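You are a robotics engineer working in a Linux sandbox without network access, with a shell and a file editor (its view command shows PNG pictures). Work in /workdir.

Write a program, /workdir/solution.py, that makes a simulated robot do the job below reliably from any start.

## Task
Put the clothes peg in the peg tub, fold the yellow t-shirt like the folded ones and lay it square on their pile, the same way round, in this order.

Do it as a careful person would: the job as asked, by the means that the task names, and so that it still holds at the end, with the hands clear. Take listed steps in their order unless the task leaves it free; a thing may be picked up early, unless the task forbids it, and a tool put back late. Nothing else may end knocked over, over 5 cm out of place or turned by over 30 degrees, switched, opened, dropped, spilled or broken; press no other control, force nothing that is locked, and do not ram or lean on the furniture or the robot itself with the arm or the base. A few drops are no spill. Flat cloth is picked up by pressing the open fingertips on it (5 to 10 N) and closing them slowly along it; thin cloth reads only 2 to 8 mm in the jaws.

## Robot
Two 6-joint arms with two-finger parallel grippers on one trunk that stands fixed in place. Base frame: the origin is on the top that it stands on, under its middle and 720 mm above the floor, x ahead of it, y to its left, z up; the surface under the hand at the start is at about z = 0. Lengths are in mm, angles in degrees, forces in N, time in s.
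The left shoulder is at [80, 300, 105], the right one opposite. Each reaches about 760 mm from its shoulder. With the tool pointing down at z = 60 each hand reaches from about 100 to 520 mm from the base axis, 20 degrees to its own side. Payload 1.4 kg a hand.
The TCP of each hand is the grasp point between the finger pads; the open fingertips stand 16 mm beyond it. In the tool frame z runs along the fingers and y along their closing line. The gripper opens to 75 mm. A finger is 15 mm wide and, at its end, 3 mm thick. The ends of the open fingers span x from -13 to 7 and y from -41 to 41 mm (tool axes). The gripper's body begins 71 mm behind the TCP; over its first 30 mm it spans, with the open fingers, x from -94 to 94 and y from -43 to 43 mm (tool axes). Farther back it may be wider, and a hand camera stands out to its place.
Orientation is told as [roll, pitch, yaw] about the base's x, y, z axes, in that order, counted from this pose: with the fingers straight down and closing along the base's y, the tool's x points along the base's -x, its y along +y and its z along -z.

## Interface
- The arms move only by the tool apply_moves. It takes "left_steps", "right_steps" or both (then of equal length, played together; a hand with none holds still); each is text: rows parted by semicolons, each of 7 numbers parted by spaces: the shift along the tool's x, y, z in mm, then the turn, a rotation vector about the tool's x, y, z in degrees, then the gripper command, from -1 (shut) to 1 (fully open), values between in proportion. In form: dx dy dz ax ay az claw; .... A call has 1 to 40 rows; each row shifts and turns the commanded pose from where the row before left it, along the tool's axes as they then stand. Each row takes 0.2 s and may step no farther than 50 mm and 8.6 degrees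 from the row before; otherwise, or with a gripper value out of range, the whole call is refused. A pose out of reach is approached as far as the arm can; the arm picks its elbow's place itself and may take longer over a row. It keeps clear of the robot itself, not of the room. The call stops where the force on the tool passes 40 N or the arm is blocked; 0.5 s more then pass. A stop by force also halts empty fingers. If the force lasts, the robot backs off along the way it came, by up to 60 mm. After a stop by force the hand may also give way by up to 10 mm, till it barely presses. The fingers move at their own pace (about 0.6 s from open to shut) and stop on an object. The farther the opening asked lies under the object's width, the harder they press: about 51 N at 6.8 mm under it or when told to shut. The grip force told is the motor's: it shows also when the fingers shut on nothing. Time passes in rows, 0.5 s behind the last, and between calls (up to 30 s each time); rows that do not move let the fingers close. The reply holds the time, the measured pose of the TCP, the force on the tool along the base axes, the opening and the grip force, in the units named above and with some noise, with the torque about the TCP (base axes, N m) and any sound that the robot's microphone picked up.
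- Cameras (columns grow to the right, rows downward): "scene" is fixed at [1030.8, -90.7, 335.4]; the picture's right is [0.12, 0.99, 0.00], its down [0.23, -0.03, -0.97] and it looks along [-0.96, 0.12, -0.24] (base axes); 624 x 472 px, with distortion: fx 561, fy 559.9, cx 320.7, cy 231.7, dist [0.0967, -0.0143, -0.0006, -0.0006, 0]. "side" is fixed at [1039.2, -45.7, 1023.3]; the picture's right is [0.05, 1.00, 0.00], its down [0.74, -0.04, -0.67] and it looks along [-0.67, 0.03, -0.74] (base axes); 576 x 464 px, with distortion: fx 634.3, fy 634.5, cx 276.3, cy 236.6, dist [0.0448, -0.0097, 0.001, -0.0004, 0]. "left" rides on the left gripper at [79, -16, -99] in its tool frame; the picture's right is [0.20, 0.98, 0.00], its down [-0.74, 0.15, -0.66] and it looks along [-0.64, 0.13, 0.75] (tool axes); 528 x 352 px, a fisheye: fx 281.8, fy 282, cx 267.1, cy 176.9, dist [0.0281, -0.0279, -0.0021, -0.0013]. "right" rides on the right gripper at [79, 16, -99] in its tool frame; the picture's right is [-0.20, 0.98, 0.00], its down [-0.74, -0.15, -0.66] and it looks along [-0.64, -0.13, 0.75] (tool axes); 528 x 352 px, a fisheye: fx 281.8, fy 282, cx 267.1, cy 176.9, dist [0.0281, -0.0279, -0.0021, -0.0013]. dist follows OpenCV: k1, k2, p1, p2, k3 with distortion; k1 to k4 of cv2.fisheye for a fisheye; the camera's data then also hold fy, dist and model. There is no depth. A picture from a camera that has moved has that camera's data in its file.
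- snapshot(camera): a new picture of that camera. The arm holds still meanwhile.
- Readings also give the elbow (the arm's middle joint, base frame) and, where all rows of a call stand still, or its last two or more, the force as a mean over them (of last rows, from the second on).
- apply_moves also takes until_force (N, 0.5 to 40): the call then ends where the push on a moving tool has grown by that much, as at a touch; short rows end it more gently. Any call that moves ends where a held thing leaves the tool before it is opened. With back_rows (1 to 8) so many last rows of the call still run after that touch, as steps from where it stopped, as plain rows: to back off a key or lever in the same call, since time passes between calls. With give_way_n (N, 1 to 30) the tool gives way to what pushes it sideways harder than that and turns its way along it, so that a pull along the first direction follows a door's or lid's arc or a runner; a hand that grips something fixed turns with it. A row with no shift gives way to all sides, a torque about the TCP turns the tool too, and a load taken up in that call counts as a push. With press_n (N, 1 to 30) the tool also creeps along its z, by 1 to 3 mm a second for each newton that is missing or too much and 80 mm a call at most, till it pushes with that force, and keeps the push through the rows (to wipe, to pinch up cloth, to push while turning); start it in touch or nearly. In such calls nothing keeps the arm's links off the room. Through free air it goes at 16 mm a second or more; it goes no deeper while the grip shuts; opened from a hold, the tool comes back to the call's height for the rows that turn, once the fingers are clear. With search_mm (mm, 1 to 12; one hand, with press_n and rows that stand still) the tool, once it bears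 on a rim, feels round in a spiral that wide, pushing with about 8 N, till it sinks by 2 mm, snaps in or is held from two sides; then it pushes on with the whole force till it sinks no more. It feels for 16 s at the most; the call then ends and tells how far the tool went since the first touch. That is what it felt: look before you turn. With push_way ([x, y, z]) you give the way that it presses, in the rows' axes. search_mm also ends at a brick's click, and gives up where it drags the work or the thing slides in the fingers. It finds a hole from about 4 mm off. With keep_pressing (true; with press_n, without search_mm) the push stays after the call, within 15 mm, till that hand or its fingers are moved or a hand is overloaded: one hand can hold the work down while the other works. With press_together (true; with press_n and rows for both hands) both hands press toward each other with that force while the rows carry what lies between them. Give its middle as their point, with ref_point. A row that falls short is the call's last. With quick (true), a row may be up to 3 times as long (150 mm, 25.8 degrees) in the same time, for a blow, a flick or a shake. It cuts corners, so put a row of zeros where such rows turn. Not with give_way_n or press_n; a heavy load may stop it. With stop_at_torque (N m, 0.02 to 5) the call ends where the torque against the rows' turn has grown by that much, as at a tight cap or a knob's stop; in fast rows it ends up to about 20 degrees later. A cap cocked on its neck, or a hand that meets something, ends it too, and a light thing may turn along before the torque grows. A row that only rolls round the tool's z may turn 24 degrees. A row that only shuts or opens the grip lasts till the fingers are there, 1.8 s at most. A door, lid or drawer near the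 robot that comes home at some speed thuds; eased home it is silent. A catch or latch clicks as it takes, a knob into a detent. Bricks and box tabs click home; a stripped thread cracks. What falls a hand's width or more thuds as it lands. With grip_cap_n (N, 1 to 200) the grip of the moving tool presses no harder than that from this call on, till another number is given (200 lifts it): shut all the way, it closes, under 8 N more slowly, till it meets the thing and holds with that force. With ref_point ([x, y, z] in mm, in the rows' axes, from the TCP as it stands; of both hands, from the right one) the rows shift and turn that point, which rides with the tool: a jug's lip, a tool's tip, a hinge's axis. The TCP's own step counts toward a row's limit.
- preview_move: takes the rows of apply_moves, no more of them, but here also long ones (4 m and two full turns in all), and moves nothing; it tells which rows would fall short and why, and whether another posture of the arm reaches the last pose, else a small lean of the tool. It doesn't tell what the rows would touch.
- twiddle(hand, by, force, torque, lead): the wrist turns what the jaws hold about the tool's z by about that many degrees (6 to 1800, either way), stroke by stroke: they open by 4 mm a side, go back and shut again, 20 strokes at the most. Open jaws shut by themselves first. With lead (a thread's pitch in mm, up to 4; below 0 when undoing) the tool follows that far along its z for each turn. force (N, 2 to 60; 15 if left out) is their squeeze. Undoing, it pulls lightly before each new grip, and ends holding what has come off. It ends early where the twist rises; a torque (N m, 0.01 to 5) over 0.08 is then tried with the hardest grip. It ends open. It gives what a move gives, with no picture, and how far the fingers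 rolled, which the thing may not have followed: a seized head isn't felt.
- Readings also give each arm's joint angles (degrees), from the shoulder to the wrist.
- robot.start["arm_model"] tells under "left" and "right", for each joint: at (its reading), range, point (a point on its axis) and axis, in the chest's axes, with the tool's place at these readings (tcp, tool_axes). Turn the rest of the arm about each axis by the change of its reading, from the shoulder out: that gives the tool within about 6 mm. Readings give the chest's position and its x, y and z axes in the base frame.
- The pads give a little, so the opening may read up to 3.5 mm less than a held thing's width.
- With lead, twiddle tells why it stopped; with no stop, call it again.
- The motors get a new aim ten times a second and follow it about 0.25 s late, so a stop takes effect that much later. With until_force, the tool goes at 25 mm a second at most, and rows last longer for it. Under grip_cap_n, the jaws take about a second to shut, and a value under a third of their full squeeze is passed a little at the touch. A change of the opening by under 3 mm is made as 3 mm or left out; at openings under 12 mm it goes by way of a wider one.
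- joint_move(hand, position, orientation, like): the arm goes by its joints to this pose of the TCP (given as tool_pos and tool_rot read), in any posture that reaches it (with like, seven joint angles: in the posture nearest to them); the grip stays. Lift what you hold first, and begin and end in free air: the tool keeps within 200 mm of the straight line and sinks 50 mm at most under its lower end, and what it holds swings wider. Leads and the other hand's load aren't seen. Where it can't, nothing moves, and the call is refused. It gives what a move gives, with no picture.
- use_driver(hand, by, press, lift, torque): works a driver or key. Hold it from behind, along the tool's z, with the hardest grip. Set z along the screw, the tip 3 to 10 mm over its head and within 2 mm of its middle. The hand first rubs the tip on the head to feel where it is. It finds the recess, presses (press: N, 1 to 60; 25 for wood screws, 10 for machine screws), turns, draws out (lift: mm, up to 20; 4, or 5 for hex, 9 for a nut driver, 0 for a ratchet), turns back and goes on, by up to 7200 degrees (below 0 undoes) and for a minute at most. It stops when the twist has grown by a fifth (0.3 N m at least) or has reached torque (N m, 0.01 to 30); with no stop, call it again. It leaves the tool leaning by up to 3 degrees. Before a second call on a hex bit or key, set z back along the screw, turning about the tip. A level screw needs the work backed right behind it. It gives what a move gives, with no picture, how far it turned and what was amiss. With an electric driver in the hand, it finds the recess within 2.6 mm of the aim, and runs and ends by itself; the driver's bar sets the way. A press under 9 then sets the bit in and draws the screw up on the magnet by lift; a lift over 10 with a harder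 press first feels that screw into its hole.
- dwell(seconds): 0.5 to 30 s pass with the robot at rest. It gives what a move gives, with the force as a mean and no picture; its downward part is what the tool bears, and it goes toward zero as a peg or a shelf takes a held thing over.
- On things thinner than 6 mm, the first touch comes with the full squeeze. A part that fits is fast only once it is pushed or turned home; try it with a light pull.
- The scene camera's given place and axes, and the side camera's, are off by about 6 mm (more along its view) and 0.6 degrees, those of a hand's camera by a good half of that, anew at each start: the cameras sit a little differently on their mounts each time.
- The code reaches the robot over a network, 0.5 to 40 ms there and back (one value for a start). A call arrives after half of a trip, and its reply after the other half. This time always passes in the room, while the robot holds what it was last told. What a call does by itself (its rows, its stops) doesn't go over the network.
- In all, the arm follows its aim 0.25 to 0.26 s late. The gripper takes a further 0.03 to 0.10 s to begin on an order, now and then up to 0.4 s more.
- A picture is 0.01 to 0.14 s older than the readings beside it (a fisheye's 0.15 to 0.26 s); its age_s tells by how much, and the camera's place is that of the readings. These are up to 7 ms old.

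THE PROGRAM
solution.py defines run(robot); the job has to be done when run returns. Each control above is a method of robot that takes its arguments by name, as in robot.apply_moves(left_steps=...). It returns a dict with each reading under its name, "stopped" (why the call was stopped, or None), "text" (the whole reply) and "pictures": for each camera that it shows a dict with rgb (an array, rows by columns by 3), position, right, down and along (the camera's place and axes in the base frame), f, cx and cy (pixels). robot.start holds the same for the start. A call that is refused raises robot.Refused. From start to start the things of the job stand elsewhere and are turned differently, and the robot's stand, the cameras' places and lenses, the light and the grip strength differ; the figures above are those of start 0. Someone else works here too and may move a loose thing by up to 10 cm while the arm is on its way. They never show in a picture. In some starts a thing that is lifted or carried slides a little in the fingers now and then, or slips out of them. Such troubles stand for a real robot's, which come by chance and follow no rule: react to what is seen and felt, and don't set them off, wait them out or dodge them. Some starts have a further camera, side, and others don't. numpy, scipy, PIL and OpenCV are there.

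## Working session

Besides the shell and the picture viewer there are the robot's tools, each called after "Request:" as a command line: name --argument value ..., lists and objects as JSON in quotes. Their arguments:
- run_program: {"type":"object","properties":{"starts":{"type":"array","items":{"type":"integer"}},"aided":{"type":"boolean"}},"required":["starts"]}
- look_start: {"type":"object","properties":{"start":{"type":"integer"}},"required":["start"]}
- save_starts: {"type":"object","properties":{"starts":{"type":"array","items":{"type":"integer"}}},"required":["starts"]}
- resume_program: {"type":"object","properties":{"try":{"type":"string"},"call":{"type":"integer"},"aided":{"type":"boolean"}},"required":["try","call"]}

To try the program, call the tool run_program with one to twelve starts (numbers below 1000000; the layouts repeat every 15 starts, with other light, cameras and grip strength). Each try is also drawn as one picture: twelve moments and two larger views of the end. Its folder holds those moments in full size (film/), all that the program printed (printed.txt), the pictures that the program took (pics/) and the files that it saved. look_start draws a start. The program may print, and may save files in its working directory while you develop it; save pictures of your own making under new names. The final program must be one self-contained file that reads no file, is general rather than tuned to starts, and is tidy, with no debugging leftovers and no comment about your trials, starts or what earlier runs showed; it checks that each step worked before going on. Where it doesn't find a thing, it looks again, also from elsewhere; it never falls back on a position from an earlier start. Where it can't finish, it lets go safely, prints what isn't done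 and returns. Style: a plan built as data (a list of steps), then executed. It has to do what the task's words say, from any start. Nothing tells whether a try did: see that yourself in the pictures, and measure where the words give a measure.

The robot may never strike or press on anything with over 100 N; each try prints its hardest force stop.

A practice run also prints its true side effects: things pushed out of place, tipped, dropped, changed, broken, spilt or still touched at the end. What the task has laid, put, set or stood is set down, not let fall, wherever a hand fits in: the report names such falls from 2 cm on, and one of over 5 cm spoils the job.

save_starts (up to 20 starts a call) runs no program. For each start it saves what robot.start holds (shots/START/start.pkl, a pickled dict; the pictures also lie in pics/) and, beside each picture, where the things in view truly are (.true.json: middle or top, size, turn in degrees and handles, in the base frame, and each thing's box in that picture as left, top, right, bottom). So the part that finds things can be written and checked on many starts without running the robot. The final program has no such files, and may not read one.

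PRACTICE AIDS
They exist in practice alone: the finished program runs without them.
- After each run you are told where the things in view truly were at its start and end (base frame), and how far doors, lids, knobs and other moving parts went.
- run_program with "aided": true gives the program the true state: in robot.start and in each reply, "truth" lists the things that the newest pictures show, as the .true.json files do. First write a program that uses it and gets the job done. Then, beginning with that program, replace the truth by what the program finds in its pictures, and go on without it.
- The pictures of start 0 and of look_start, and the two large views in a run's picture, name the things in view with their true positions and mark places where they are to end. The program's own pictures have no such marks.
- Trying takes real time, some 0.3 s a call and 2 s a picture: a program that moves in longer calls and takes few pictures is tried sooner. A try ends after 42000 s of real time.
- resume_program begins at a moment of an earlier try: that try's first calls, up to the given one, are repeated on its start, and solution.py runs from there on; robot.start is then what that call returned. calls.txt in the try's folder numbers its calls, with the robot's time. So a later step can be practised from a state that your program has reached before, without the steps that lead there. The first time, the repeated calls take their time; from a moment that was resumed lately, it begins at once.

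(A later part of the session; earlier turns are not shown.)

```bash
cd /workdir/dev; cat src/d_vision.py src/e_shirt.py; echo -----; cat harness.py; echo ----; cat dbg.py
```

```text
# ---------------------------------------------------------------- seeing the table

CELL = 2.0
CORNER = np.array([-80.0, -760.0])
GRID = np.stack(np.meshgrid(np.arange(370), np.arange(830), indexing="ij"), -1) * CELL + CORNER
PEG_HEIGHT, TUB_HEIGHT = 17.0, 50.0


def to_cells(xy):
    return (np.asarray(xy) - CORNER) / CELL


def sample(grid_values, xy):
    cells = np.moveaxis(to_cells(xy), -1, 0)
    return ndimage.map_coordinates(np.float32(grid_values), cells.reshape(2, -1), order=1, mode="nearest").reshape(cells.shape[1:])


def channels(rgb):
    return np.moveaxis(cv2.GaussianBlur(np.float32(rgb), (0, 0), 0.7), -1, 0)


def yellowness(rgb):
    red, green, blue = channels(rgb)
    return (np.minimum(red, green) - blue) / (np.maximum(red, green) + blue + 20)


def redness(rgb):
    red, green, blue = channels(rgb)
    return (red - green - np.maximum(green - blue, 0)) / (red + green + 20)


def greenness(rgb):
    red, green, blue = channels(rgb)
    return (green - np.maximum(red, blue)) / (green + np.maximum(red, blue) + 20)


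def blueness(rgb):
    red, _, blue = channels(rgb)
    return (blue - red) / (blue + red + 20)


def table_coloured(rgb):
    return (blueness(rgb) > 0.14) & (greenness(rgb) < 0.02)


YELLOW, RED, GREEN = (yellowness, 0.13), (redness, 0.04), (greenness, 0.07)


def from_above(picture, values, z=0.0, steepest=0.5, grid=GRID):
    """A picture's values laid on a level, and where that level is in view."""
    points = np.dstack([grid, np.broadcast_to(z, grid.shape[:2])])
    pixels = np.float32(picture.project(points))
    seen = cv2.remap(np.float32(picture.free), pixels, None, cv2.INTER_LINEAR) > 0.99
    seen &= picture.position[2] - z > steepest * np.linalg.norm(points - picture.position, axis=-1)
    return cv2.remap(np.float32(values), pixels, None, cv2.INTER_LINEAR), seen


def filled(corners):
    cells = np.int32(np.round(8 * to_cells(corners)[:, ::-1]))
    return cv2.fillPoly(np.zeros(GRID.shape[:2], np.uint8), [cells], 1, shift=3) > 0


def hidden_by(box, eye):
    """The part of the table that a box covers, as seen from a place."""
    foot = box.corners(8)
    corners = np.r_[foot, eye[:2] + (foot - eye[:2]) * eye[2] / max(eye[2] - box.top, 20)]
    return filled(cv2.convexHull(np.float32(corners))[:, 0])


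def coloured(pictures, colour, z, beside=None):
    """Where a colour lies on a level: some picture shows it and none the bare table. Also where the table is bare."""
    measure, limit = colour
    shown, bare = np.zeros((2, *GRID.shape[:2]), bool)
    for picture in pictures:
        values, seen = from_above(picture, np.dstack([measure(picture.rgb), table_coloured(picture.rgb)]), z)
        if beside:
            seen &= ~hidden_by(beside, picture.position)
        shown |= seen & (values[..., 0] > limit)
        bare |= seen & (values[..., 0] <= limit) & (ndimage.maximum_filter(values[..., 1], 7) > 0.5)
    return shown & ~bare, bare


def disc(radius):
    width = 2 * int(radius / CELL) + 1
    return cv2.getStructuringElement(cv2.MORPH_ELLIPSE, (width, width))


def patches(mask, least):
    """The mask's connected parts of at least this area, holes filled, largest first."""
    labels, count = ndimage.label(ndimage.binary_fill_holes(mask))
    areas = np.bincount(labels.ravel(), minlength=count + 1)[1:] * CELL ** 2
    return [labels == index + 1 for index in np.argsort(-areas) if areas[index] >= least]


def find_table(pictures):
    """The rectangle that holds the most blue and the least of anything else."""
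    votes = np.zeros(GRID.shape[:2])
    for picture in pictures:
        values, seen = from_above(picture, np.dstack([blueness(picture.rgb), yellowness(picture.rgb)]))
        seen &= values[..., 1] < YELLOW[1]
        near = seen & (np.abs(GRID - [260, 0]) < [140, 330]).all(-1) & (values[..., 0] > 0.1)
        if near.sum() > 1000:
            votes += seen * np.clip((values[..., 0] - np.median(values[near, 0])) / 0.03 + 2.1, -1, 1)
    points, votes = GRID[GRID[..., 0] > 150], np.clip(votes, -1, 1)[GRID[..., 0] > 150]

    def reach(values, weights):
        order = np.argsort(values)
        order = order[values[order] > 0]
        total = np.cumsum(weights[order])
        return values[order][total.argmax()]

    def fit(heading):
        x, y = (points @ unit(heading), points @ unit(heading + 90))
        front = reach(x, votes * (np.abs(y) < 350))
        left, right = (reach(sign * y, votes * (x < front)) for sign in (1, -1))
        box = Box(np.zeros(2), heading, np.array([front + 100, left + right]))
        box.middle = box.point((front - 100) / 2, (left - right) / 2)
        return votes[box.outside(points) < 0].sum(), box

    return max((fit(heading) for heading in np.r_[-6:6.1:0.5]), key=lambda found: found[0])[1]


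def find_peg(pictures, table, z=PEG_HEIGHT / 2):
    mask = coloured(pictures, RED, z)[0]
    for patch in patches(cv2.morphologyEx(np.uint8(mask), cv2.MORPH_CLOSE, disc(7)), 400):
        points = GRID[patch]
        along = np.linalg.eigh(np.cov(points.T))[1][:, 1]
        peg = Box(np.zeros(2), bearing(along), np.zeros(2), PEG_HEIGHT)
        local = peg.local(points)
        peg.middle, peg.size = peg.point((local[:, 0].min() + local[:, 0].max()) / 2, local[:, 1].mean()), np.ptp(local, axis=0)
        if 50 < peg.size[0] < 120 and peg.size[1] < 50 and table.outside(peg.middle) < -10:
            return peg
    return None


def find_tub(pictures, table):
    mask = coloured(pictures, GREEN, TUB_HEIGHT)[0] & (table.outside(GRID) < 20)
    for patch in patches(cv2.morphologyEx(np.uint8(mask), cv2.MORPH_OPEN, disc(3)), 2500):
        tub = Box.round(GRID[patch], TUB_HEIGHT)
        if tub.size.min() > 80 and np.ptp(tub.size) < 20:
            return tub
    return None


def find_piles(pictures, table, top):
    """Rectangles round the large yellow patches, headed away from the robot, with how well they are filled."""
    mask = ndimage.binary_fill_holes(coloured(pictures, YELLOW, top)[0] & (table.outside(GRID) < 10))
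    found = []
    for patch in patches(cv2.morphologyEx(np.uint8(mask), cv2.MORPH_OPEN, disc(32)), 10000):
        near = mask & (Box.round(GRID[patch]).outside(GRID) < 15)
        points = GRID[cv2.morphologyEx(np.uint8(near), cv2.MORPH_OPEN, disc(10)) > 0]
        box = Box.round(points, top).facing(0)
        hull = cv2.contourArea(cv2.convexHull(np.float32(points)))
        found.append((hull / box.size.prod(), box, len(points) * CELL ** 2 / box.size.prod()))
    return [item[1:] for item in sorted(found, key=lambda item: -item[0])]


def lies_in(picture, table, box, colour, z):
    """Whether a picture shows a colour in a box, and next to none of it round about."""
    off = box.outside(GRID[coloured([picture], colour, z)[0] & (table.outside(GRID) < -25)])
    return (off < 10).sum() * CELL ** 2 > 300 and (off < 10).sum() > 0.93 * (off < 60).sum()


def level_of(pictures, box):
    """The height at which two pictures agree best about the print in the middle of a box."""
    grid = box.point(*np.meshgrid(np.r_[-60:100:2.0], np.r_[-70:70:2.0]))
    tints = [blueness(picture.rgb) for picture in pictures]

    def likeness(z):
        (a, seen_a), (b, seen_b) = (from_above(picture, tint, z, grid=grid) for picture, tint in zip(pictures, tints))
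        both = seen_a & seen_b
        return np.corrcoef(a[both], b[both])[0, 1] if both.mean() > 0.3 else -1

    return max(np.r_[10:150:1.0], key=likeness)


# ---------------------------------------------------------------- seeing the shirt

LENGTH, HALF_WIDTH = 483.0, 174.0
# Where a sleeve is taken hold of: along the shirt from its hem, and out from its middle line.
SLEEVE = np.array([[250, 180], [290, 215], [330, 228], [370, 228]], float)
# The top edge: out from the middle line, and how far it there lies under the collar's tips.
NECK = np.array([[0, 24, 40, 54, 66, 120], [10, 8, 4, 0, 9, 32]])


class Cloth:
    """The shirt's silhouette on the table."""

    def __init__(self, pictures, table, pile, z=3.0):
        shown, self.bare = coloured(pictures, YELLOW, z, beside=pile)
        near = np.abs(table.local(GRID)[..., 1]) < table.size[1] / 2
        found = patches(cv2.morphologyEx(np.uint8(shown & near), cv2.MORPH_OPEN, disc(3)), 8000)
        if not found:
            raise Trouble("the t-shirt isn't to be seen")
        self.mask = found[0]
        prints = patches(cv2.morphologyEx(np.uint8(self.mask & self.bare), cv2.MORPH_CLOSE, disc(6)), 1200)
        self.badge = GRID[prints[0]].mean(0) if prints else None
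        self.face = -1 if prints else 1  # 1 where the back is up
        self.depth = ndimage.gaussian_filter(
            CELL * (ndimage.distance_transform_edt(self.mask) - ndimage.distance_transform_edt(~self.mask)), 1.0)
        cells = max(cv2.findContours(np.uint8(self.mask), cv2.RETR_EXTERNAL, cv2.CHAIN_APPROX_NONE)[0], key=len)[:, 0, ::-1]
        self.rim = cells * CELL + CORNER

    def around(self, xy, radius):
        """The middle of the cloth within a radius."""
        points = GRID[self.mask]
        return points[np.linalg.norm(points - xy, axis=1) < radius].mean(0)

    def outermost(self, toward, slack=12.0):
        """The corner, or the middle of the edge, that lies farthest toward a bearing."""
        reach = self.rim @ unit(toward)
        near = np.linalg.norm(self.rim - self.rim[reach.argmax()], axis=1) < 110
        chosen = self.rim[near & (reach > reach.max() - slack)]
        return chosen[np.abs((chosen - chosen.mean(0)) @ unit(toward + 90)).argmin()]

    def tips(self):
        """The points where the silhouette sticks out."""
        filling = sample(ndimage.gaussian_filter(np.float32(self.mask), 22 / CELL), self.rim)
        return self.rim[(filling == ndimage.minimum_filter1d(filling, 31, mode="wrap")) & (filling < 0.4)]

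    def crossing(self, start, toward, reach=400):
        """Where a line from a point on the cloth leaves it."""
        line = start + np.r_[0:reach:1.0][:, None] * unit(toward)
        return line[np.argmax(np.r_[sample(self.depth, line)[:-1] < 0, True])]

    def rectangle(self, heading):
        """The rectangle that most of the rim follows."""
        rough = Box.round(self.rim).facing(heading)
        fit = optimize.least_squares(lambda p: Box(p[:2], p[2], p[3:]).outside(self.rim),
                                     np.r_[rough.middle, rough.heading, rough.size], loss="soft_l1", f_scale=4).x
        return Box(fit[:2], fit[2], fit[3:])

    def hem(self):
        """A straight edge as long as the hem, with square corners: a frame at its middle, headed into the cloth."""
        found = []
        for first, second in permutations(self.tips(), 2):
            width = norm(second - first)
            hem = Box((first + second) / 2, wrap(bearing(second - first) - 90), np.array([0, width]))
            edge = np.r_[hem.point(0, np.linspace(-0.5, 0.5, 12) * width), hem.point(np.r_[20:90:15], width / 2),
                         hem.point(np.r_[20:90:15], -width / 2)]
            off = np.abs(sample(self.depth, edge)).mean()
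            if 280 < width < 385 and off < 14 and sample(self.depth, hem.point(50, 0)) > 25 and unit(hem.heading)[0] < -0.7:
                found.append((off, hem))
        return min(found, key=lambda item: item[0])[1] if found else None

    def collar(self, frame):
        """Turns a frame at the hem toward the neck; gives it, how far off the collar is, and the neck's misfit."""
        found = [(frame, 0.0, np.inf)]
        for heading in frame.heading + np.r_[-12:12.1:0.25]:
            turned = replace(frame, heading=heading)
            along, across = turned.local(self.rim).T
            near = (along > 300) & (np.abs(across) < 85)
            if near.sum() > 60:
                tops = along[near] + np.interp(np.abs(across[near]), *NECK)
                slope = np.clip(np.polyfit(across[near], tops, 1)[0], -0.08, 0.08)
                found.append((turned, tops.mean(), np.std(tops - slope * across[near])))
        return min(found, key=lambda item: item[2])
-----

# ---- dev harness: steps with saved states
RESUME=None
def pack(v): return ('Box',v.__dict__) if isinstance(v,Box) else v
def unpack(v): return Box(**v[1]) if isinstance(v,tuple) and len(v)==2 and isinstance(v[0],str) and v[0]=='Box' else v
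def save_state(job,name):
    h=job.hands
    st=dict(start={k:v for k,v in h.robot.start.items() if k in('arm_model','chest position')},errors={k:a.errors for k,a in h.arms.items()},
            command=h.command,settled=h.settled,lag=h.lag,aperture=h.aperture,mounts=h.mounts,ncall=NCALL[0],things=dict(THINGS),
            attrs={k:pack(v) for k,v in job.__dict__.items() if k not in('hands','pics','pictures')})
    pickle.dump(st,open(f'state_{NCALL[0]:03d}_{name}.pkl','wb'))
def make_job(robot,cls):
    if RESUME is None: return cls(Spy(robot))
    import base64,zlib
    st=pickle.loads(zlib.decompress(base64.b64decode(RESUME))); THINGS.update(st['things']); NCALL[0]=st['ncall']
    spy=Spy(robot,{**st['start'],**robot.start,'pictures':{h:dict(rgb=0,position=[0]*3,right=[0]*3,down=[0]*3,along=[0]*3,f=1,cx=1,cy=1) for h in HANDS}})
    if 'left_tool_pos' not in spy.start: spy.start.update({k:v for k,v in robot.dwell(seconds=0.5).items() if k!='pictures'}); NCALL[0]+=1; note(spy.start)
    job=cls(spy); h=job.hands
    for k in HANDS: h.arms[k].errors=st['errors'][k]
    h.command,h.settled,h.lag,h.aperture,h.mounts=st['command'],st['settled'],st['lag'],st['aperture'],st['mounts']; job.__dict__.update({k:unpack(v) for k,v in st['attrs'].items()})
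    return job
def play(robot,steps):
    job=make_job(robot,Robot)
    try:
        for f in steps:
            say('==',f.__name__); f(job); save_state(job,f.__name__)
    except Exception:
        import traceback; say('FAILED',traceback.format_exc()[-700:])
    finally: dump(job)
----


import time, pickle, sys
LOG=open('log.txt','w'); T0=time.time(); THINGS={}; NCALL=[0]; REC=[]; CL=[]
def say(*a): print(*a,file=LOG,flush=True)
def I(v): return str(np.round(np.array(v,float)).astype(int).tolist()).replace(' ','')
def note(r):
    for t in r.get('truth') or []:
        n=t['name']
        if n.startswith('folded'): n+=str(int(t['centre'][2]//21))
        THINGS[n]=t
class Spy:
    def __init__(s,robot,start=None): s.r=robot; s.start=start or robot.start; s.Refused=robot.Refused; note(robot.start)
    def __getattr__(s,n):
        def f(**k):
            r=getattr(s.r,n)(**k); NCALL[0]+=1; note(r); return r
        return f
_move=Hands.move
def move(self,ways,*a,**k):
    t=self.reading['clock']; ok=_move(self,ways,*a,**k); L=self.reading; s=THINGS.get('yellow t-shirt'); f=sys._getframe(1)
    while f.f_code.co_name in('go','go_both'): f=f.f_back
    def one(h):
        p,R=self.pose(h); y=R[:,1]; w=[w for w in ways[h] if w.tip is not None]
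        return f"|{h[0]} {I(self.tip(h))}"+(f"e{I(self.tip(h)-w[-1].tip)}" if w else '')+f" h{self.heading(h):.0f} t{np.degrees(np.arccos(-R[2,2])):.0f} lv{np.degrees(np.arcsin(y[2])):.0f} F{I(L[h+'_ft_force'])} op{L[h+'_opening']}"
    say(f"[{NCALL[0]} {time.time()-T0:.0f}s {L['clock']:.0f}+{L['clock']-t:.1f}] {f.f_code.co_name}",*[x[:170] for x in L['text'].split('\n') if not x.startswith(('stops so far','left_','right_','left joints','right joints','chest','clock'))],*[one(h) for h in ways],*(['T',I(np.array(s['own_corners']+[s['neck']]))] if s and f.f_code.co_name in('overlook','view','stretch') else []))
    if f.f_code.co_name.startswith(SNAP) and ok: snap(self)
    return ok
SNAP=()
Hands.move=move
_pic=Hands.picture
def picture(self,hand):
    p=_pic(self,hand); p.call=NCALL[0]; p.truth=dict(THINGS); REC.append(p); return p
Hands.picture=picture
def dump(job):
    pickle.dump(dict(pics=[p.__dict__ for p in REC],errors={h:job.hands.arms[h].errors for h in HANDS},boxes={k:v.__dict__ for k,v in job.__dict__.items() if isinstance(v,Box)}),open('rec.pkl','wb'))
def snap(hands):
    try: hands.robot.snapshot(camera='side')
    except Exception as e: hands.robot.snapshot(camera='scene')
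```

```bash
cd /workdir/dev; cat src/a_geo.py src/b_hands.py
```

```text
"""Put the clothes peg in its tub, then fold the yellow t-shirt and lay it on the pile."""
import re
from dataclasses import dataclass, replace
from itertools import permutations

import cv2
import numpy as np
from scipy import ndimage, optimize
from scipy.spatial import cKDTree
from scipy.spatial.transform import Rotation

HANDS = ("left", "right")
DOWN = np.diag([-1.0, 1.0, -1.0])  # tool axes with the fingers down, closing along y
TIP = np.array([-3.0, 0.0, 16.0])  # middle of the fingertips in the tool frame
OPEN, SHUT = 75.0, 11.0
BEHIND = -70.0  # the elbows stay ahead of this
MARGIN = 3.0  # degrees that the joints keep from their limits


class Trouble(Exception):
    """A step did not work."""


# ---------------------------------------------------------------- geometry

def unit(degrees):
    return np.array([np.cos(np.radians(degrees)), np.sin(np.radians(degrees))])


def bearing(v):
    return float(np.degrees(np.arctan2(v[1], v[0])))


def wrap(degrees, period=360.0):
    return (degrees + period / 2) % period - period / 2


def norm(v):
    return float(np.linalg.norm(v))


def turn(axis, degrees):
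    return Rotation.from_rotvec(np.radians(degrees) * np.asarray(axis, float)).as_matrix()


def turn_z(degrees):
    return turn([0, 0, 1], degrees)


def rotation_vector(matrix):
    return Rotation.from_matrix(matrix).as_rotvec()


def cross_matrix(v):
    return np.cross(np.eye(3), np.asarray(v)[..., None, :])


def at_height(xy, z):
    return np.array([xy[0], xy[1], z], float)


def tool_axes(heading, tilt=0.0, lean=0.0, roll=0.0):
    """Jaws that close across `heading`, their fingers swung toward it by `tilt` and to its left by `lean`."""
    angles = np.stack(np.broadcast_arrays(heading, -np.asarray(tilt), lean), -1)
    return Rotation.from_euler("ZYX", angles, degrees=True).as_matrix() @ DOWN @ turn_z(roll)


def dip(tool, opening):
    """How far the lowest corner of the fingertips lies under their middle."""
    return 7 * abs(tool[2, 0]) + (opening / 2 + 2) * abs(tool[2, 1])


def swung(tool, toward, degrees):
    """The tool with its fingers swung toward a bearing."""
    return turn(at_height(unit(toward - 90), 0), degrees) @ tool


@dataclass
class Box:
    """A rectangle on a level; its first size runs along its heading."""
    middle: np.ndarray
    heading: float
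    size: np.ndarray
    top: float = 0.0

    @property
    def axes(self):
        return np.array([unit(self.heading), unit(self.heading + 90)])

    def point(self, along, across):
        return self.middle + np.stack(np.broadcast_arrays(along, across), -1) @ self.axes

    def local(self, xy):
        return (np.asarray(xy)[..., :2] - self.middle) @ self.axes.T

    def corners(self, grow=0.0):
        return self.point(*(np.array([[-1, -1], [1, -1], [1, 1], [-1, 1]]) * (self.size / 2 + grow)).T)

    def outside(self, xy):
        """How far points lie outside; below zero they are inside."""
        beyond = np.abs(self.local(xy)) - self.size / 2
        return np.linalg.norm(np.maximum(beyond, 0), axis=-1) + np.minimum(beyond.max(-1), 0)

    def facing(self, heading, period=90):
        """The same rectangle, with the heading nearest to the given one."""
        turned = heading + wrap(self.heading - heading, period)
        swapped = round((turned - self.heading) / 90) % 2
        return replace(self, heading=turned, size=self.size[::-1] if swapped else self.size)

    @classmethod
    def round(cls, points, top=0.0):
        """The smallest rectangle round some points, headed along its longer side."""
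        middle, size, heading = cv2.minAreaRect(np.float32(points))
        box = cls(np.array(middle), heading, np.array(size), top)
        return box.facing(heading + 90 * (size[1] > size[0]))


class Picture:
    """A picture with its camera's place, axes and lens."""

    def __init__(self, data):
        self.rgb = np.asarray(data["rgb"])
        self.position = np.array(data["position"], float)
        self.axes = np.array([data["right"], data["down"], data["along"]], float)
        self.focal = np.array([data["f"], data.get("fy", data["f"])])
        self.centre = np.array([data["cx"], data["cy"]])
        self.dist = np.r_[data.get("dist", []), np.zeros(5)][:4]

    def correct(self, error):
        self.position = self.position + error[:3]
        self.axes = self.axes @ Rotation.from_rotvec(error[3:]).as_matrix().T

    def stretch(self, angle):
        return 1 + np.polyval(np.r_[self.dist[::-1], 0], angle * angle)

    def project(self, points):
        d = (np.asarray(points, float) - self.position) @ self.axes.T
        radius = np.hypot(d[..., 0], d[..., 1]) + 1e-9
        angle = np.arctan2(radius, d[..., 2])
        pixels = d[..., :2] * (angle * self.stretch(angle) / radius)[..., None] * self.focal + self.centre
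        pixels[angle > 1.08] = -100
        return pixels

    def rays(self, pixels):
        xy = (np.asarray(pixels, float) - self.centre) / self.focal
        radius = angle = np.linalg.norm(xy, axis=-1) + 1e-9
        for _ in range(8):
            angle = radius / self.stretch(angle)
        local = np.concatenate([xy * (np.sin(angle) / radius)[..., None], np.cos(angle)[..., None]], -1)
        return local @ self.axes

    def on_level(self, pixels, z):
        rays = self.rays(pixels)
        return (self.position + rays * ((z - self.position[2]) / rays[..., 2:]))[..., :2]


# ---------------------------------------------------------------- the arms

class Arm:
    """Kinematics of one arm, and the error between its readings and its true pose."""

    # Spread of the errors: joint zeros, joint sag, base shift and lean, camera mount.
    SPREAD = np.r_[0.01, 0.012, 0.015, 0.04, 0.04, 0.04, 0.0015, 0.001, 0.005, 0.008,
                   4.0, 2.5, 4.0, 0.007, 0.015, 4.0, 4.0, 4.0, 0.004, 0.004, 0.004]
    STIFFNESS = 1000 * np.array([100, 100, 100, 28, 15, 15])  # N mm per radian
    USUAL = np.r_[0, 0.005, 0, 0.012, 0, 0, 0.002, 0.0004, 0.009, 0.02, 0, 0, 0, 0, -0.012, np.zeros(6)]

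    def __init__(self, model, chest):
        used = [i for i, axis in enumerate(model["axis"]) if norm(axis) > 0.5]
        self.used = used
        self.at = np.array(model["at"])[used]
        self.range = np.array(model["range"])[used]
        self.points = np.array(model["point"])[used] + chest
        self.axes = np.array([np.array(model["axis"][i]) / norm(model["axis"][i]) for i in used])
        self.tcp = np.array(model["tcp"]) + chest
        self.tool = Rotation.from_matrix(np.array(model["tool_axes"]).T).as_matrix()
        self.base = self.points[0, :2]
        self.sign = np.sign(self.axes[0, 2])
        shoulder, elbow, wrist, swivel, roll = self.points[1:]
        centre = roll + self.axes[5] * ((swivel - roll) @ self.axes[5])
        self.shoulder = np.array([norm(shoulder[:2] - self.base), shoulder[2]])
        self.links = norm(elbow - shoulder), norm(wrist - elbow), norm(centre - wrist)
        self.crook = np.degrees(np.arccos((wrist - elbow)[2] / self.links[1])) - self.at[1] - self.at[2]
        self.hand = self.tool.T @ (self.tcp - centre)
        self.roll_sign = np.sign(self.axes[5] @ self.tool[:, 2])
        self.errors = self.USUAL.copy()
        self.opening = OPEN  # the wider it is, the farther the gripper has to keep from the arm's own column
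        # The maker's setting cancels the errors' shift, though not their turn, in the middle of the working space.
        self.cancelled = np.zeros((6, len(self.SPREAD)))
        middle = at_height(self.base + [300, 0], 60)
        usual = self.error_basis(self.inverse(middle, DOWN)[0], middle, False)
        self.cancelled[[0, 2]] = usual[[0, 2]]
        self.cancelled[:, 10:13] = 0

    def azimuth(self, xy):
        return bearing(np.asarray(xy)[:2] - self.base)

    def radius(self, xy):
        return norm(np.asarray(xy)[:2] - self.base)

    def forward(self, joints):
        """TCP, tool axes, joint points and joint axes at these readings."""
        rotation, shift, points, axes = np.eye(3), np.zeros(3), [], []
        for point, axis, angle in zip(self.points, self.axes, np.asarray(joints) - self.at):
            points.append(rotation @ point + shift)
            axes.append(rotation @ axis)
            step = turn(axis, angle)
            shift = rotation @ (point - step @ point) + shift
            rotation = rotation @ step
        return rotation @ self.tcp + shift, rotation @ self.tool, np.array(points), np.array(axes)

    def inverse(self, tcp, tool):
        """Joint readings for poses, and by how many degrees they keep in range, and the arm off the wall and itself."""
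        centre = tcp - tool @ self.hand - at_height(self.base, 0)
        azimuth = np.arctan2(centre[..., 1], centre[..., 0])
        cos, sin = np.cos(azimuth)[..., None], np.sin(azimuth)[..., None]
        out, left, up = tool[..., 0, :] * cos + tool[..., 1, :] * sin, tool[..., 1, :] * cos - tool[..., 0, :] * sin, tool[..., 2, :]
        pitch = np.arctan2(out[..., 2], up[..., 2]) % (2 * np.pi)
        level = out * np.cos(pitch)[..., None] - up * np.sin(pitch)[..., None]
        roll = np.arctan2(-level[..., 1], level[..., 0])
        upper, fore, wrist = self.links
        reach = np.hypot(centre[..., 0], centre[..., 1]) - wrist * np.sin(pitch) - self.shoulder[0]
        rise = centre[..., 2] - wrist * np.cos(pitch) - self.shoulder[1]
        cosine = (reach ** 2 + rise ** 2 - upper ** 2 - fore ** 2) / (2 * upper * fore)
        bend = np.arccos(np.clip(cosine, -1, 1))
        lift = np.arctan2(reach, rise) - np.arctan2(fore * np.sin(bend), upper + fore * np.cos(bend))
        elbow = self.base[0] + (self.shoulder[0] + upper * np.sin(lift)) * np.cos(azimuth)
        joints = np.stack([self.sign * azimuth, lift, bend, pitch - lift - bend,
                           -self.sign * np.arcsin(np.clip(left[..., 2], -1, 1)), self.sign * roll], -1)
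        joints = np.degrees(joints) + [0, 0, -self.crook, self.crook, 90, 0]
        margin = np.minimum(joints - self.range[:, 0], self.range[:, 1] - joints).min(-1)
        body = np.linalg.norm((tcp - 62 * tool[..., 2])[..., :2] - self.base, axis=-1)
        return joints, np.min([margin, 200 * (0.995 - cosine), (elbow - BEHIND) / 4, 115 - np.degrees(abs(azimuth)),
                               (np.hypot(centre[..., 0], centre[..., 1]) - 45) / 4, (body - 116 - self.opening / 2) / 4], 0)

    def yielding(self, joints, point, force):
        """How far the soft joints let a point on the tool shift and turn under a force."""
        _, _, points, axes = self.forward(joints)
        shifts = np.cross(axes, point - points)
        angles = shifts @ force / self.STIFFNESS
        return np.r_[angles @ shifts, angles @ axes]

    def error_basis(self, joints, point, camera):
        """How each error shifts and turns a point that rides on the tool."""
        tcp, tool, points, axes = self.forward(joints)
        by_joint = np.vstack([np.cross(axes, point - points).T, axes.T])
        parts = [(points[1] + points[2]) / 2, (points[2] + points[3]) / 2, *points[3:], tcp - 90 * tool[:, 2]]
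        weights = np.array([10, 7, 3.5, 3.5, 3.5, 6]) / 1000
        torques = [sum(w * np.cross(part - points[j], [0, 0, -1]) @ axes[j]
                       for w, part, link in zip(weights, parts, (1, 2, 2, 3, 4, 5)) if link >= j)
                   for j in range(1, 5)]
        by_base = np.block([[np.eye(3), -cross_matrix(point - at_height(self.base, 0))], [np.zeros((3, 3)), np.eye(3)]])
        by_mount = np.kron(np.eye(2), tool) * camera
        by_sag = by_joint[:, 1:5] * (np.array(torques) - [5, 5, 0.5, 0])
        return np.hstack([by_joint, by_sag, by_base[:, :5], by_mount]) - self.cancelled

    def error(self, joints, point, camera=False):
        return self.error_basis(joints, point, camera) @ self.errors

    def true_pose(self, tcp, tool):
        error = self.error(self.inverse(tcp, tool)[0], tcp)
        return tcp + error[:3], Rotation.from_rotvec(error[3:]).as_matrix() @ tool

    def read_pose(self, tcp, tool):
        """What the readings show when the tool truly has this pose."""
        pose = tcp, tool
        for _ in range(2):
            error = self.error(self.inverse(*pose)[0], pose[0])
            pose = tcp - error[:3], Rotation.from_rotvec(-error[3:]).as_matrix() @ tool
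        return pose

    def within_reach(self, tcp, tool):
        """The pose, rolled, leaned and if need be shifted outward or inward no more than the joints ask for."""
        roll = self.inverse(tcp, tool)[0][5]
        tool = tool @ turn_z(self.roll_sign * (np.clip(roll, *(self.range[5] + [MARGIN + 1, -MARGIN - 1])) - roll))
        if self.inverse(tcp, tool)[1] > MARGIN:
            return tcp, tool
        outward = at_height(unit(self.azimuth(tcp)), 0)
        leans = np.r_[-60:61:2.0]
        tools = Rotation.from_rotvec(np.radians(leans)[:, None] * np.cross(outward, [0, 0, 1])).as_matrix() @ tool
        for shifts in np.zeros(1), np.r_[-150:250:5.0]:
            places = tcp + shifts[:, None, None] * outward
            margins = self.inverse(places, np.broadcast_to(tools, (len(shifts), *tools.shape)))[1]
            cost = np.abs(leans) + 5 * np.abs(shifts)[:, None] + 1000 * np.maximum(MARGIN - margins, 0)
            if margins.max() > MARGIN:
                break
        shift, lean = np.unravel_index(cost.argmin(), cost.shape)
        return places[shift, 0], tools[lean]

    def blend(self, start, end, share):
        """A pose part of the way along a straight line, turned as the wrist can follow."""
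        def split(tcp, tool):
            local = turn_z(-self.azimuth(tcp)) @ tool
            axis = np.cross([0, 0, -1], local[:, 2])
            swing = axis * np.arctan2(norm(axis), -local[2, 2]) / (norm(axis) + 1e-12)
            rest = Rotation.from_rotvec(-swing).as_matrix() @ local @ DOWN
            return np.r_[swing, bearing(rest[:, 0])]
        tcp = start[0] + (end[0] - start[0]) * share
        mix = split(*start) * (1 - share) + split(*end) * share
        tool = turn_z(self.azimuth(tcp)) @ Rotation.from_rotvec(mix[:3]).as_matrix() @ turn_z(mix[3]) @ DOWN
        return self.within_reach(tcp, tool)


@dataclass
class Way:
    """A waypoint: where the fingertips and the tool's axes truly are to be, or else joint readings."""
    tip: object = None
    tool: object = None
    opening: float = None
    joints: object = None
    press: float = 0.0  # N, downward
    rows: int = 1


def way(xy, z, heading, tilt=0.0, lean=0.0, roll=0.0, **more):
    return Way(at_height(xy, z), tool_axes(heading, tilt, lean, roll), **more)


def width(opening):
    """The opening to command: a narrow one shuts the jaws."""
    return opening if opening >= SHUT else 0.0


def split_rows(rows, parts):
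    """The same motion, with each row cut into so many equal parts."""
    return np.array([np.r_[Rotation.from_rotvec(-row[3:] * k / n, degrees=True).apply(row[:3]), row[3:]] / n
                     for row, n in zip(rows, parts) for k in range(n)])


class Hands:
    """Moves both hands through waypoints and takes pictures with their cameras."""

    def __init__(self, robot):
        self.robot = robot
        self.reading = dict(robot.start)
        chest = np.array(robot.start["chest position"])
        self.arms = {h: Arm(robot.start["arm_model"][h], chest) for h in HANDS}
        self.command = {h: self.read(h) for h in HANDS}
        self.settled = {h: 1 for h in HANDS}
        self.mounts = {h: self.mount(h, Picture(robot.start["pictures"][h])) for h in HANDS}
        self.lag = {h: np.zeros(6) for h in HANDS}
        self.aperture = {h: OPEN for h in HANDS}

    def read(self, hand):
        angles = Rotation.from_euler("xyz", self.reading[hand + "_tool_rot"], degrees=True)
        return np.array(self.reading[hand + "_tool_pos"], float), angles.as_matrix() @ DOWN

    def mount(self, hand, picture):
        """The camera's place and axes in the tool frame."""
        tcp, tool = self.read(hand)
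        return (picture.position - tcp) @ tool, picture.axes @ tool

    def joints(self, hand):
        return np.array(self.reading[hand + "_joint angles"])[self.arms[hand].used]

    def pose(self, hand):
        return self.arms[hand].true_pose(*self.read(hand))

    def tip(self, hand):
        tcp, tool = self.pose(hand)
        return tcp + tool @ TIP

    def heading(self, hand):
        """The heading of the closing line, counted from the arm's azimuth so as not to wrap."""
        tcp, tool = self.pose(hand)
        azimuth = self.arms[hand].azimuth(tcp)
        return azimuth + wrap(bearing(tool[:, 1]) - 90 - azimuth)

    def opening(self, hand):
        return self.reading[hand + "_opening"]

    def shifted(self, hand, shift, **more):
        """A waypoint beside the hand's present place."""
        return Way(self.tip(hand) + shift, self.pose(hand)[1], **more)

    def aloft(self, hand, xy, z, heading, **more):
        """A waypoint with the fingers swung outward as far as suits the height."""
        swing = np.interp(z, [40, 220, 400, 480, 600], [0, 28, 62, 80, 95])
        return Way(at_height(xy, z), swung(tool_axes(heading), self.arms[hand].azimuth(xy), swing), **more)

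    def target(self, hand, way, fine):
        """The pose to command for a waypoint."""
        arm = self.arms[hand]
        if way.joints is not None:
            return arm.forward(way.joints)[:2]
        tip, tool = way.tip, way.tool
        tcp, leaned = arm.within_reach(tip - tool @ TIP, tool)
        tcp, tool = arm.read_pose(tcp + (tool - leaned) @ TIP, leaned)
        extra = self.lag[hand] * fine
        if way.press:
            joints = arm.inverse(tcp, tool)[0]
            give = arm.yielding(joints, tip, [0, 0, -way.press])
            extra = extra + np.r_[give[:3] + np.cross(give[3:], tcp - tip), give[3:]]
        return arm.within_reach(tcp + extra[:3], Rotation.from_rotvec(extra[3:]).as_matrix() @ tool)

    def stretch(self, hand, start, end, way, count):
        """The rows that lead from one pose to the next."""
        arm = self.arms[hand]
        first, last = arm.inverse(*start)[0], arm.inverse(*end)[0]
        poses = [arm.blend(start, end, share) if way.joints is None else arm.forward(first + (last - first) * share)
                 for share in np.arange(1, count) / count]
        poses = [start, *poses, end]
        return np.array([np.r_[a[1].T @ (b[0] - a[0]), np.degrees(rotation_vector(a[1].T @ b[1]))]
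                         for a, b in zip(poses, poses[1:])])

    def move(self, ways, speed=230.0, rest=0, fine=False, touching=False, **options):
        """Plays the waypoints of one or both hands together; tells whether they got through.

        With `fine` the hands also make up for the lag that their last free move left."""
        for _ in range(4):
            rows, marks = self.rows(ways, speed, fine, options.get("quick"))
            for hand in ways:
                rows[hand] += [[0.0] * 6 + [self.aperture[hand]]] * rest
            ended = self.play(rows, options)
            for hand in ways:
                self.take_stock(hand, ended is None, fine or touching, touching)
            if ended is None:
                return True
            done = int(np.searchsorted(marks, ended, "right"))
            if self.reading["stopped"] or done == len(marks):
                return not self.reading["stopped"]
            ways = {hand: listed[done:] for hand, listed in ways.items()}
        return False

    def rows(self, ways, speed, fine, quick):
        """Each hand's rows for the waypoints, and the number of the row that ends each waypoint."""
        limits = (148.0, 25.5) if quick else (49.5, 8.5)
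        rows, counts = {h: [] for h in ways}, []
        for together in zip(*ways.values()):
            ends, count = {}, max(way.rows for way in together)
            for hand, way in zip(ways, together):
                ends[hand] = self.command[hand]
                self.arms[hand].opening = width(max(self.aperture[hand], way.opening or 0))
                if way.tip is not None or way.joints is not None:
                    ends[hand] = self.target(hand, way, fine)
                count = max(count, int(np.ceil(norm(ends[hand][0] - self.command[hand][0]) / (speed * 0.2))))
            for _ in range(3):
                steps = {h: self.stretch(h, self.command[h], ends[h], way, count) for h, way in zip(ways, together)}
                excess = np.max([np.linalg.norm(s.reshape(-1, 2, 3), axis=2) / limits for s in steps.values()], (0, 2))
                if excess.max() <= 1:
                    break
                count = max(count + 1, int(np.ceil(excess.sum())))
            steps = {h: split_rows(s, np.maximum(np.int32(np.ceil(excess)), 1)) for h, s in steps.items()}
            count = max(map(len, steps.values()))
            counts.append(count)
            for hand, way in zip(ways, together):
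                before = self.aperture[hand]
                self.aperture[hand] = before if way.opening is None else way.opening
                openings = np.linspace(before, self.aperture[hand], count + 1)[1:]
                rows[hand] += np.c_[steps[hand], openings if way.rows > 1 else [openings[-1]] * count].tolist()
                self.command[hand], self.arms[hand].opening = ends[hand], OPEN
        return rows, np.cumsum(counts)

    def play(self, rows, options):
        """Sends the rows; gives the number of the row that ended them early, if one did."""
        for first in range(0, max(map(len, rows.values())), 40):
            steps = {hand + "_steps": "; ".join(
                " ".join(f"{v:.3f}" for v in [*row[:6], 2 * width(row[6]) / OPEN - 1])
                for row in listed[first:first + 40]) for hand, listed in rows.items()}
            self.reading = self.robot.apply_moves(**steps, **options)
            short = re.search(r"out of reach.*?rows? (\d+)", self.reading["text"])
            if short or self.reading["stopped"]:
                return first + (int(short[1]) if short else 0)
        return None

    def take_stock(self, hand, through, biased, touching):
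        """Keeps track of the commanded pose, which the robot doesn't tell, and of the hand's lag behind it."""
        tcp, tool = self.read(hand)
        if not through:
            self.command[hand], self.settled[hand], self.lag[hand] = (tcp, tool), 1, np.zeros(6)
            return
        command_tcp, command_tool = self.command[hand]
        lag = np.r_[command_tcp - tcp, rotation_vector(command_tool @ tool.T)]
        if not biased:
            self.settled[hand] += 1
            drift = lag / self.settled[hand]
            self.command[hand] = command_tcp - drift[:3], Rotation.from_rotvec(-drift[3:]).as_matrix() @ command_tool
            lag = lag - drift
        if not touching:
            self.lag[hand] = lag

    def vantage(self, hand, spot, height, table, offset, opening):
        """Joint readings that put the camera over a spot, with the spot clear of the fingers in its picture."""
        arm, (position, axes) = self.arms[hand], self.mounts[hand]
        eye = at_height(spot[:2] + np.asarray(offset), spot[2] + height)
        gaze = (spot - eye) / norm(spot - eye)
        aim = [0, -0.3, 1] if opening > 50 else [-0.55, -0.25, 1]
        tool = Rotation.align_vectors([gaze], [aim @ axes])[0]
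        tools = (Rotation.from_rotvec(np.radians(np.r_[0:360:6])[:, None] * gaze) * tool).as_matrix()
        tcps = eye - tools @ position
        joints, margin = arm.inverse(tcps, tools)
        wrists = tcps - tools @ arm.hand
        to_wall = np.min([table.size[1] / 2 - table.local(points)[:, 1] for points in (tcps, wrists)], 0)
        cost = np.abs(joints - self.joints(hand)).max(1) + 50 * np.maximum(MARGIN + 5 - margin, 0) + 5 * np.maximum(150 - to_wall, 0)
        best = cost.argmin()
        return arm.inverse(*arm.within_reach(tcps[best], tools[best]))[0]

    def picture(self, hand):
        """A picture of a hand's camera, with the camera where it truly is."""
        picture = Picture(self.robot.snapshot(camera=hand)["pictures"][hand])
        picture.joints, picture.hand = self.joints(hand), hand
        picture.correct(self.arms[hand].error(picture.joints, picture.position, camera=True))
        picture.free = clear_of_fingers(picture, *self.pose(hand), self.opening(hand))
        return picture


def clear_of_fingers(picture, tcp, tool, opening):
    """The pixels that the camera's own gripper doesn't hide."""
    finger = np.array([[8, 0, 16], [-13, 0, 16], [8, 4, 16], [-13, 4, 16], [9, 22, -66], [-30, -4, -58], [-30, 22, -66]])
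    parts = [(finger + [0, opening / 2, 0]) * [1, side, 1] for side in (1, -1)]
    hidden = np.zeros(picture.rgb.shape[:2], np.uint8)
    for part in parts:
        pixels = picture.project(tcp + part @ tool.T)
        cv2.fillConvexPoly(hidden, cv2.convexHull(np.int32(pixels[pixels[:, 0] > -50])), 1)
    height, width = hidden.shape
    hidden[int(0.83 * height):, int(0.15 * width):int(0.85 * width)] = 1
    return cv2.dilate(hidden, cv2.getStructuringElement(cv2.MORPH_ELLIPSE, (17, 17))) == 0
```

```bash
cd /workdir; ls runs | tail -30; ls dev dev/old; cat dev/sum.sh; cat dev/t_mock.py; cat dev/mock.py | head -80; cat dev/sub.py
```

```text
047_start0
048_start135
048_start136
048_start137
048_start138
048_start139
048_start140
048_start141
048_start142
048_start144
048_start145
048_start147
048_start149
049_start150
049_start151
049_start152
049_start153
049_start154
049_start155
049_start157
049_start159
049_start160
049_start162
049_start163
049_start164
050_start154
051_start154
052_start154
053_start154
054_start154
dev:
cam.py
chk1.py
dbg.py
harness.py
kin.py
looks.py
mk.py
mock.py
mont.py
off.py
old
packs.py
pick.py
pk.py
pv.py
raw.py
rows.py
seq.py
show.py
src
strips.py
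sub.py
sum.sh
survey_runs.pkl
t1.py
t_appr.py
t_cal.py
t_cal2.py
t_cal3.py
t_find.py
t_fit.py
t_hem.py
t_ik.py
t_lie.py
t_mock.py
t_neck.py
t_neck2.py
t_neck3.py
t_path.py
t_pile.py
t_pose.py
t_star.py
t_table.py
top.py
x0.py
x1.py
x2.py
x2_side.py

dev/old:
ba1.py
ba2.py
e1.py
e10.py
e11.py
e12.py
e13.py
e2.py
e3.py
e4.py
e5.py
e6.py
e7.py
e8.py
e9.py
fit1.py
fit2.py
g_spread1.py
g_spread2.py
lib0.py
lib1.py
lib2.py
lib3.py
lib4.py
poses.py
poses2.py
src1
src2
src3
src4
src5
src6
# sum.sh run starts... : short story of each try
r=$1; shift
for s in "$@"; do echo "-- $s"; python3 - /workdir/runs/${r}_start$s/log.txt <<'P'
import sys,re
out=[];last=None
for l in open(sys.argv[1]):
    l=l.rstrip()
    m=re.match(r'\[(\d+) (\d+)s (\d+)\+\S+ (\w+)',l)
    if m:
        n=m[4]; t=m[2],m[3]
        if n=='take_up' or (n in('fold_inward','fold_in_half','carry_over') and last=='nip'): out.append(n[:6]+':'+'/'.join(re.findall(r'op([\d.]+)',l)))
        elif n in('draw_on','lay_shoulders_first','fetch_corner') and n!=last: out.append(n[:9])
        if 'reach' in l or 'stopped' in l: out.append('!'+l.split('] ',1)[1][:110])
        last=n
    elif l.startswith('fit'): out.append('\n  '+re.sub(r'\s+',' ',l).replace("'",''))
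    elif l.startswith('=='): out.append(l[3:] if not re.search('look_round|pile$|peg|make_room',l) else '')
    elif l.strip() and l[0]!="#": out.append(l[:160] if not l.startswith(' ') else '')
print(' '.join(o for o in out if o),t)
P
done
exec(open('/workdir/dev/mock.py').read())
UP=np.array([[0,174],[308,170],[287,210],[370,272],[446,161],[474,66],[483,54],[475,24],[473,0]],float); UP=np.r_[UP,UP[-2::-1]*[1,-1]]
def before_release(job): pass
def look_at_pile(job,p): return p
for i in map(int,sys.argv[1:]):
    job=mock(i); print('layout',i,'bed',I(job.bed.middle),job.bed.heading,'end',round(table_end(job,job.bed)))
    job.cloth=lambda *a,**k:(job.overlook(),synth(job,poly))[1]
    fr=Box(np.array([front(job)-60,ends_frame(job).middle[1]]),180,np.array([0,340.])); poly=fr.point(*np.minimum(UP,[300,999]).T)
    def stretch(job,f,x,z,h,*a): job.go_both([level_pair(job,f,330,320,290,h),level_pair(job,f,x,z,312,h)],**BRISK); return 330
    c=job.cloth(); print(' hem?',c.hem() is not None, next_lay(job,c,'ends','right')); fr=job.shirt; foot=max(job.bed.local(fr.middle)[0]*-1,0); print(' hem',I(fr.middle),'foot',round(foot))
    poly=fr.point(*np.maximum(UP,[foot,-999]).T); print(' spread',np.round(job.cloth().collar(job.shirt)[1:],1),lies_spread(job,job.cloth())); fold_sleeves(job)
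    poly=fr.point(*np.clip(UP,[foot,-100],[999,100]).T); fold_in_half(job)
    p=replace(job.pack,size=np.array([240,210.])); print(' pack',I(p.middle)); poly=p.corners(); synth(job,poly); _c=course; L=[]
    def course(*a): r=_c(*a); L.append((a[2:],r)); return r
    lay_on_pile(job,140); course=_c; print(' along,bend',I(L[-1][0]),'err',round(L[-1][1][1][-1].heading-job.pile.heading),'gap',round(min(q.outside([60,300]) for q in L[-1][1][1])),' t',round(job.hands.robot.t))
    job.view('left',at_height(job.pile.middle,62),150,(150,-200),opening=0); print(' low',I(job.hands.tip('left')))
# kinematic mock: checks reach and code paths with synthetic silhouettes
exec(open('/workdir/dev/off.py').read())
LAY=[(222,584,101),(256,515,115),(237,533,70),(198,532,85),(244,624,60),(213,570,120),(315,529,81),(285,341,65),(264,559,65),(301,643,73),(177,630,87),(290,500,95),(208,552,111),(345,590,109),(323,239,94)]
ST=pickle.load(open(sorted(glob.glob('/workdir/runs/041_start81/state_*'))[3],'rb'))
class Fake:
    def __init__(s):
        s.A=arms_of('041_start81'); s.pose={h:s.A[h].forward(LOOK)[:2] for h in HANDS}; s.op={h:75. for h in HANDS}; s.t=0; s.worst=[]
        s.start={**ST['start'],**s.read(),'pictures':{h:dict(rgb=0,position=[0]*3,right=[0]*3,down=[0]*3,along=[0]*3,f=1,cx=1,cy=1) for h in HANDS}}
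    def read(s):
        r=dict(text='',stopped=None,clock=s.t)
        for h in HANDS:
            p,R=s.pose[h]; j=np.zeros(7); j[s.A[h].used]=s.A[h].inverse(p,R)[0]
            r.update({h+'_tool_pos':p,h+'_tool_rot':Rotation.from_matrix(R@DOWN).as_euler('xyz',degrees=True),h+'_joint angles':j,h+'_opening':s.op[h]})
        return r
    def apply_moves(s,**k):
        for h in HANDS:
            for row in k.get(h+'_steps','').split(';'):
                if not row.strip(): continue
                v=np.array(row.split(),float); p,R=s.pose[h]; j0=s.A[h].inverse(p,R)[0]
                s.pose[h]=p+R@v[:3],R@Rotation.from_rotvec(v[3:6],degrees=True).as_matrix(); s.op[h]=max((v[6]+1)*37.5,2.5)
                s.A[h].opening=s.op[h]; j,m=s.A[h].inverse(*s.pose[h]); s.worst.append((float(m),np.abs(j-j0).max()))
        s.t+=0.5+0.2*max(len(k.get(h+'_steps','').split(';')) for h in HANDS); return s.read()
_mv=Hands.move
def mv(self,ways,**k):
    f=sys._getframe(1)
    while f.f_code.co_name in('go','go_both'): f=f.f_back
    self.robot.worst=[]
    for h,L in ways.items():
        for i,w in enumerate(L):
            if w.tip is None: continue
            tcp=w.tip-w.tool@TIP; self.arms[h].opening=width(max(self.aperture[h],w.opening or 0)); p,R=self.arms[h].within_reach(tcp,w.tool); d=norm(p-tcp); a=np.degrees(norm(rotation_vector(R@w.tool.T)))
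            if d>3 or a>ANG: print(f'   {f.f_code.co_name} {h} way{i} {I(w.tip)} shift {d:.0f} turn {a:.0f}')
    ok=_mv(self,ways,**k); W=np.array(self.robot.worst)
    if W[:,0].min()<0.5 or W[:,1].max()>30: print('  ',f.f_code.co_name,'margin',round(W[:,0].min()),'jump',round(W[:,1].max()))
    return ok
Hands.move=mv; ANG=float(os.environ.get('ANG',12))
def synth(job,poly):
    global coloured
    m=filled(poly)&(GRID[...,0]<front(job)+10); coloured=lambda *a,**k:(m,~m); return Cloth([],job.table,job.pile)
def mock(i):
    x,y,yaw=LAY[i]; job=Robot(Fake()); job.hands.mounts=ST['mounts']
    for h in HANDS: job.hands.arms[h].errors=ST['errors'][h]
    job.hands.picture=lambda h:None
    f={1:490,7:490,14:490,10:440}.get(i,540); r={1:-415,7:-615,14:-615}.get(i,-365)
    job.pile=Box(np.array([x,y],float),yaw-90,np.array([228.,205]),55); job.table=Box(np.array([(f-100)/2,(800+r)/2]),0,np.array([f+100,800.-r]))
    job.tub=Box(job.table.corners(-62)[1],0,np.array([105.,105]),50)
    job.bed=find_bed(job.pile)
    return job
def rect(fr,a,b,w): return fr.point(np.array([a,a,b,b]),np.array([-w,w,w,-w]))
def sub(f,a,b):
    f='/workdir/dev/src/'+f; s=open(f).read(); assert s.count(a)==1,(f,s.count(a),a); open(f,'w').write(s.replace(a,b))
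def cut(f,start,end,b):
    f='/workdir/dev/src/'+f; s=open(f).read(); i=s.index(start); j=s.index(end,i+1) if end else len(s); open(f,'w').write(s[:i]+b+s[j:])
```

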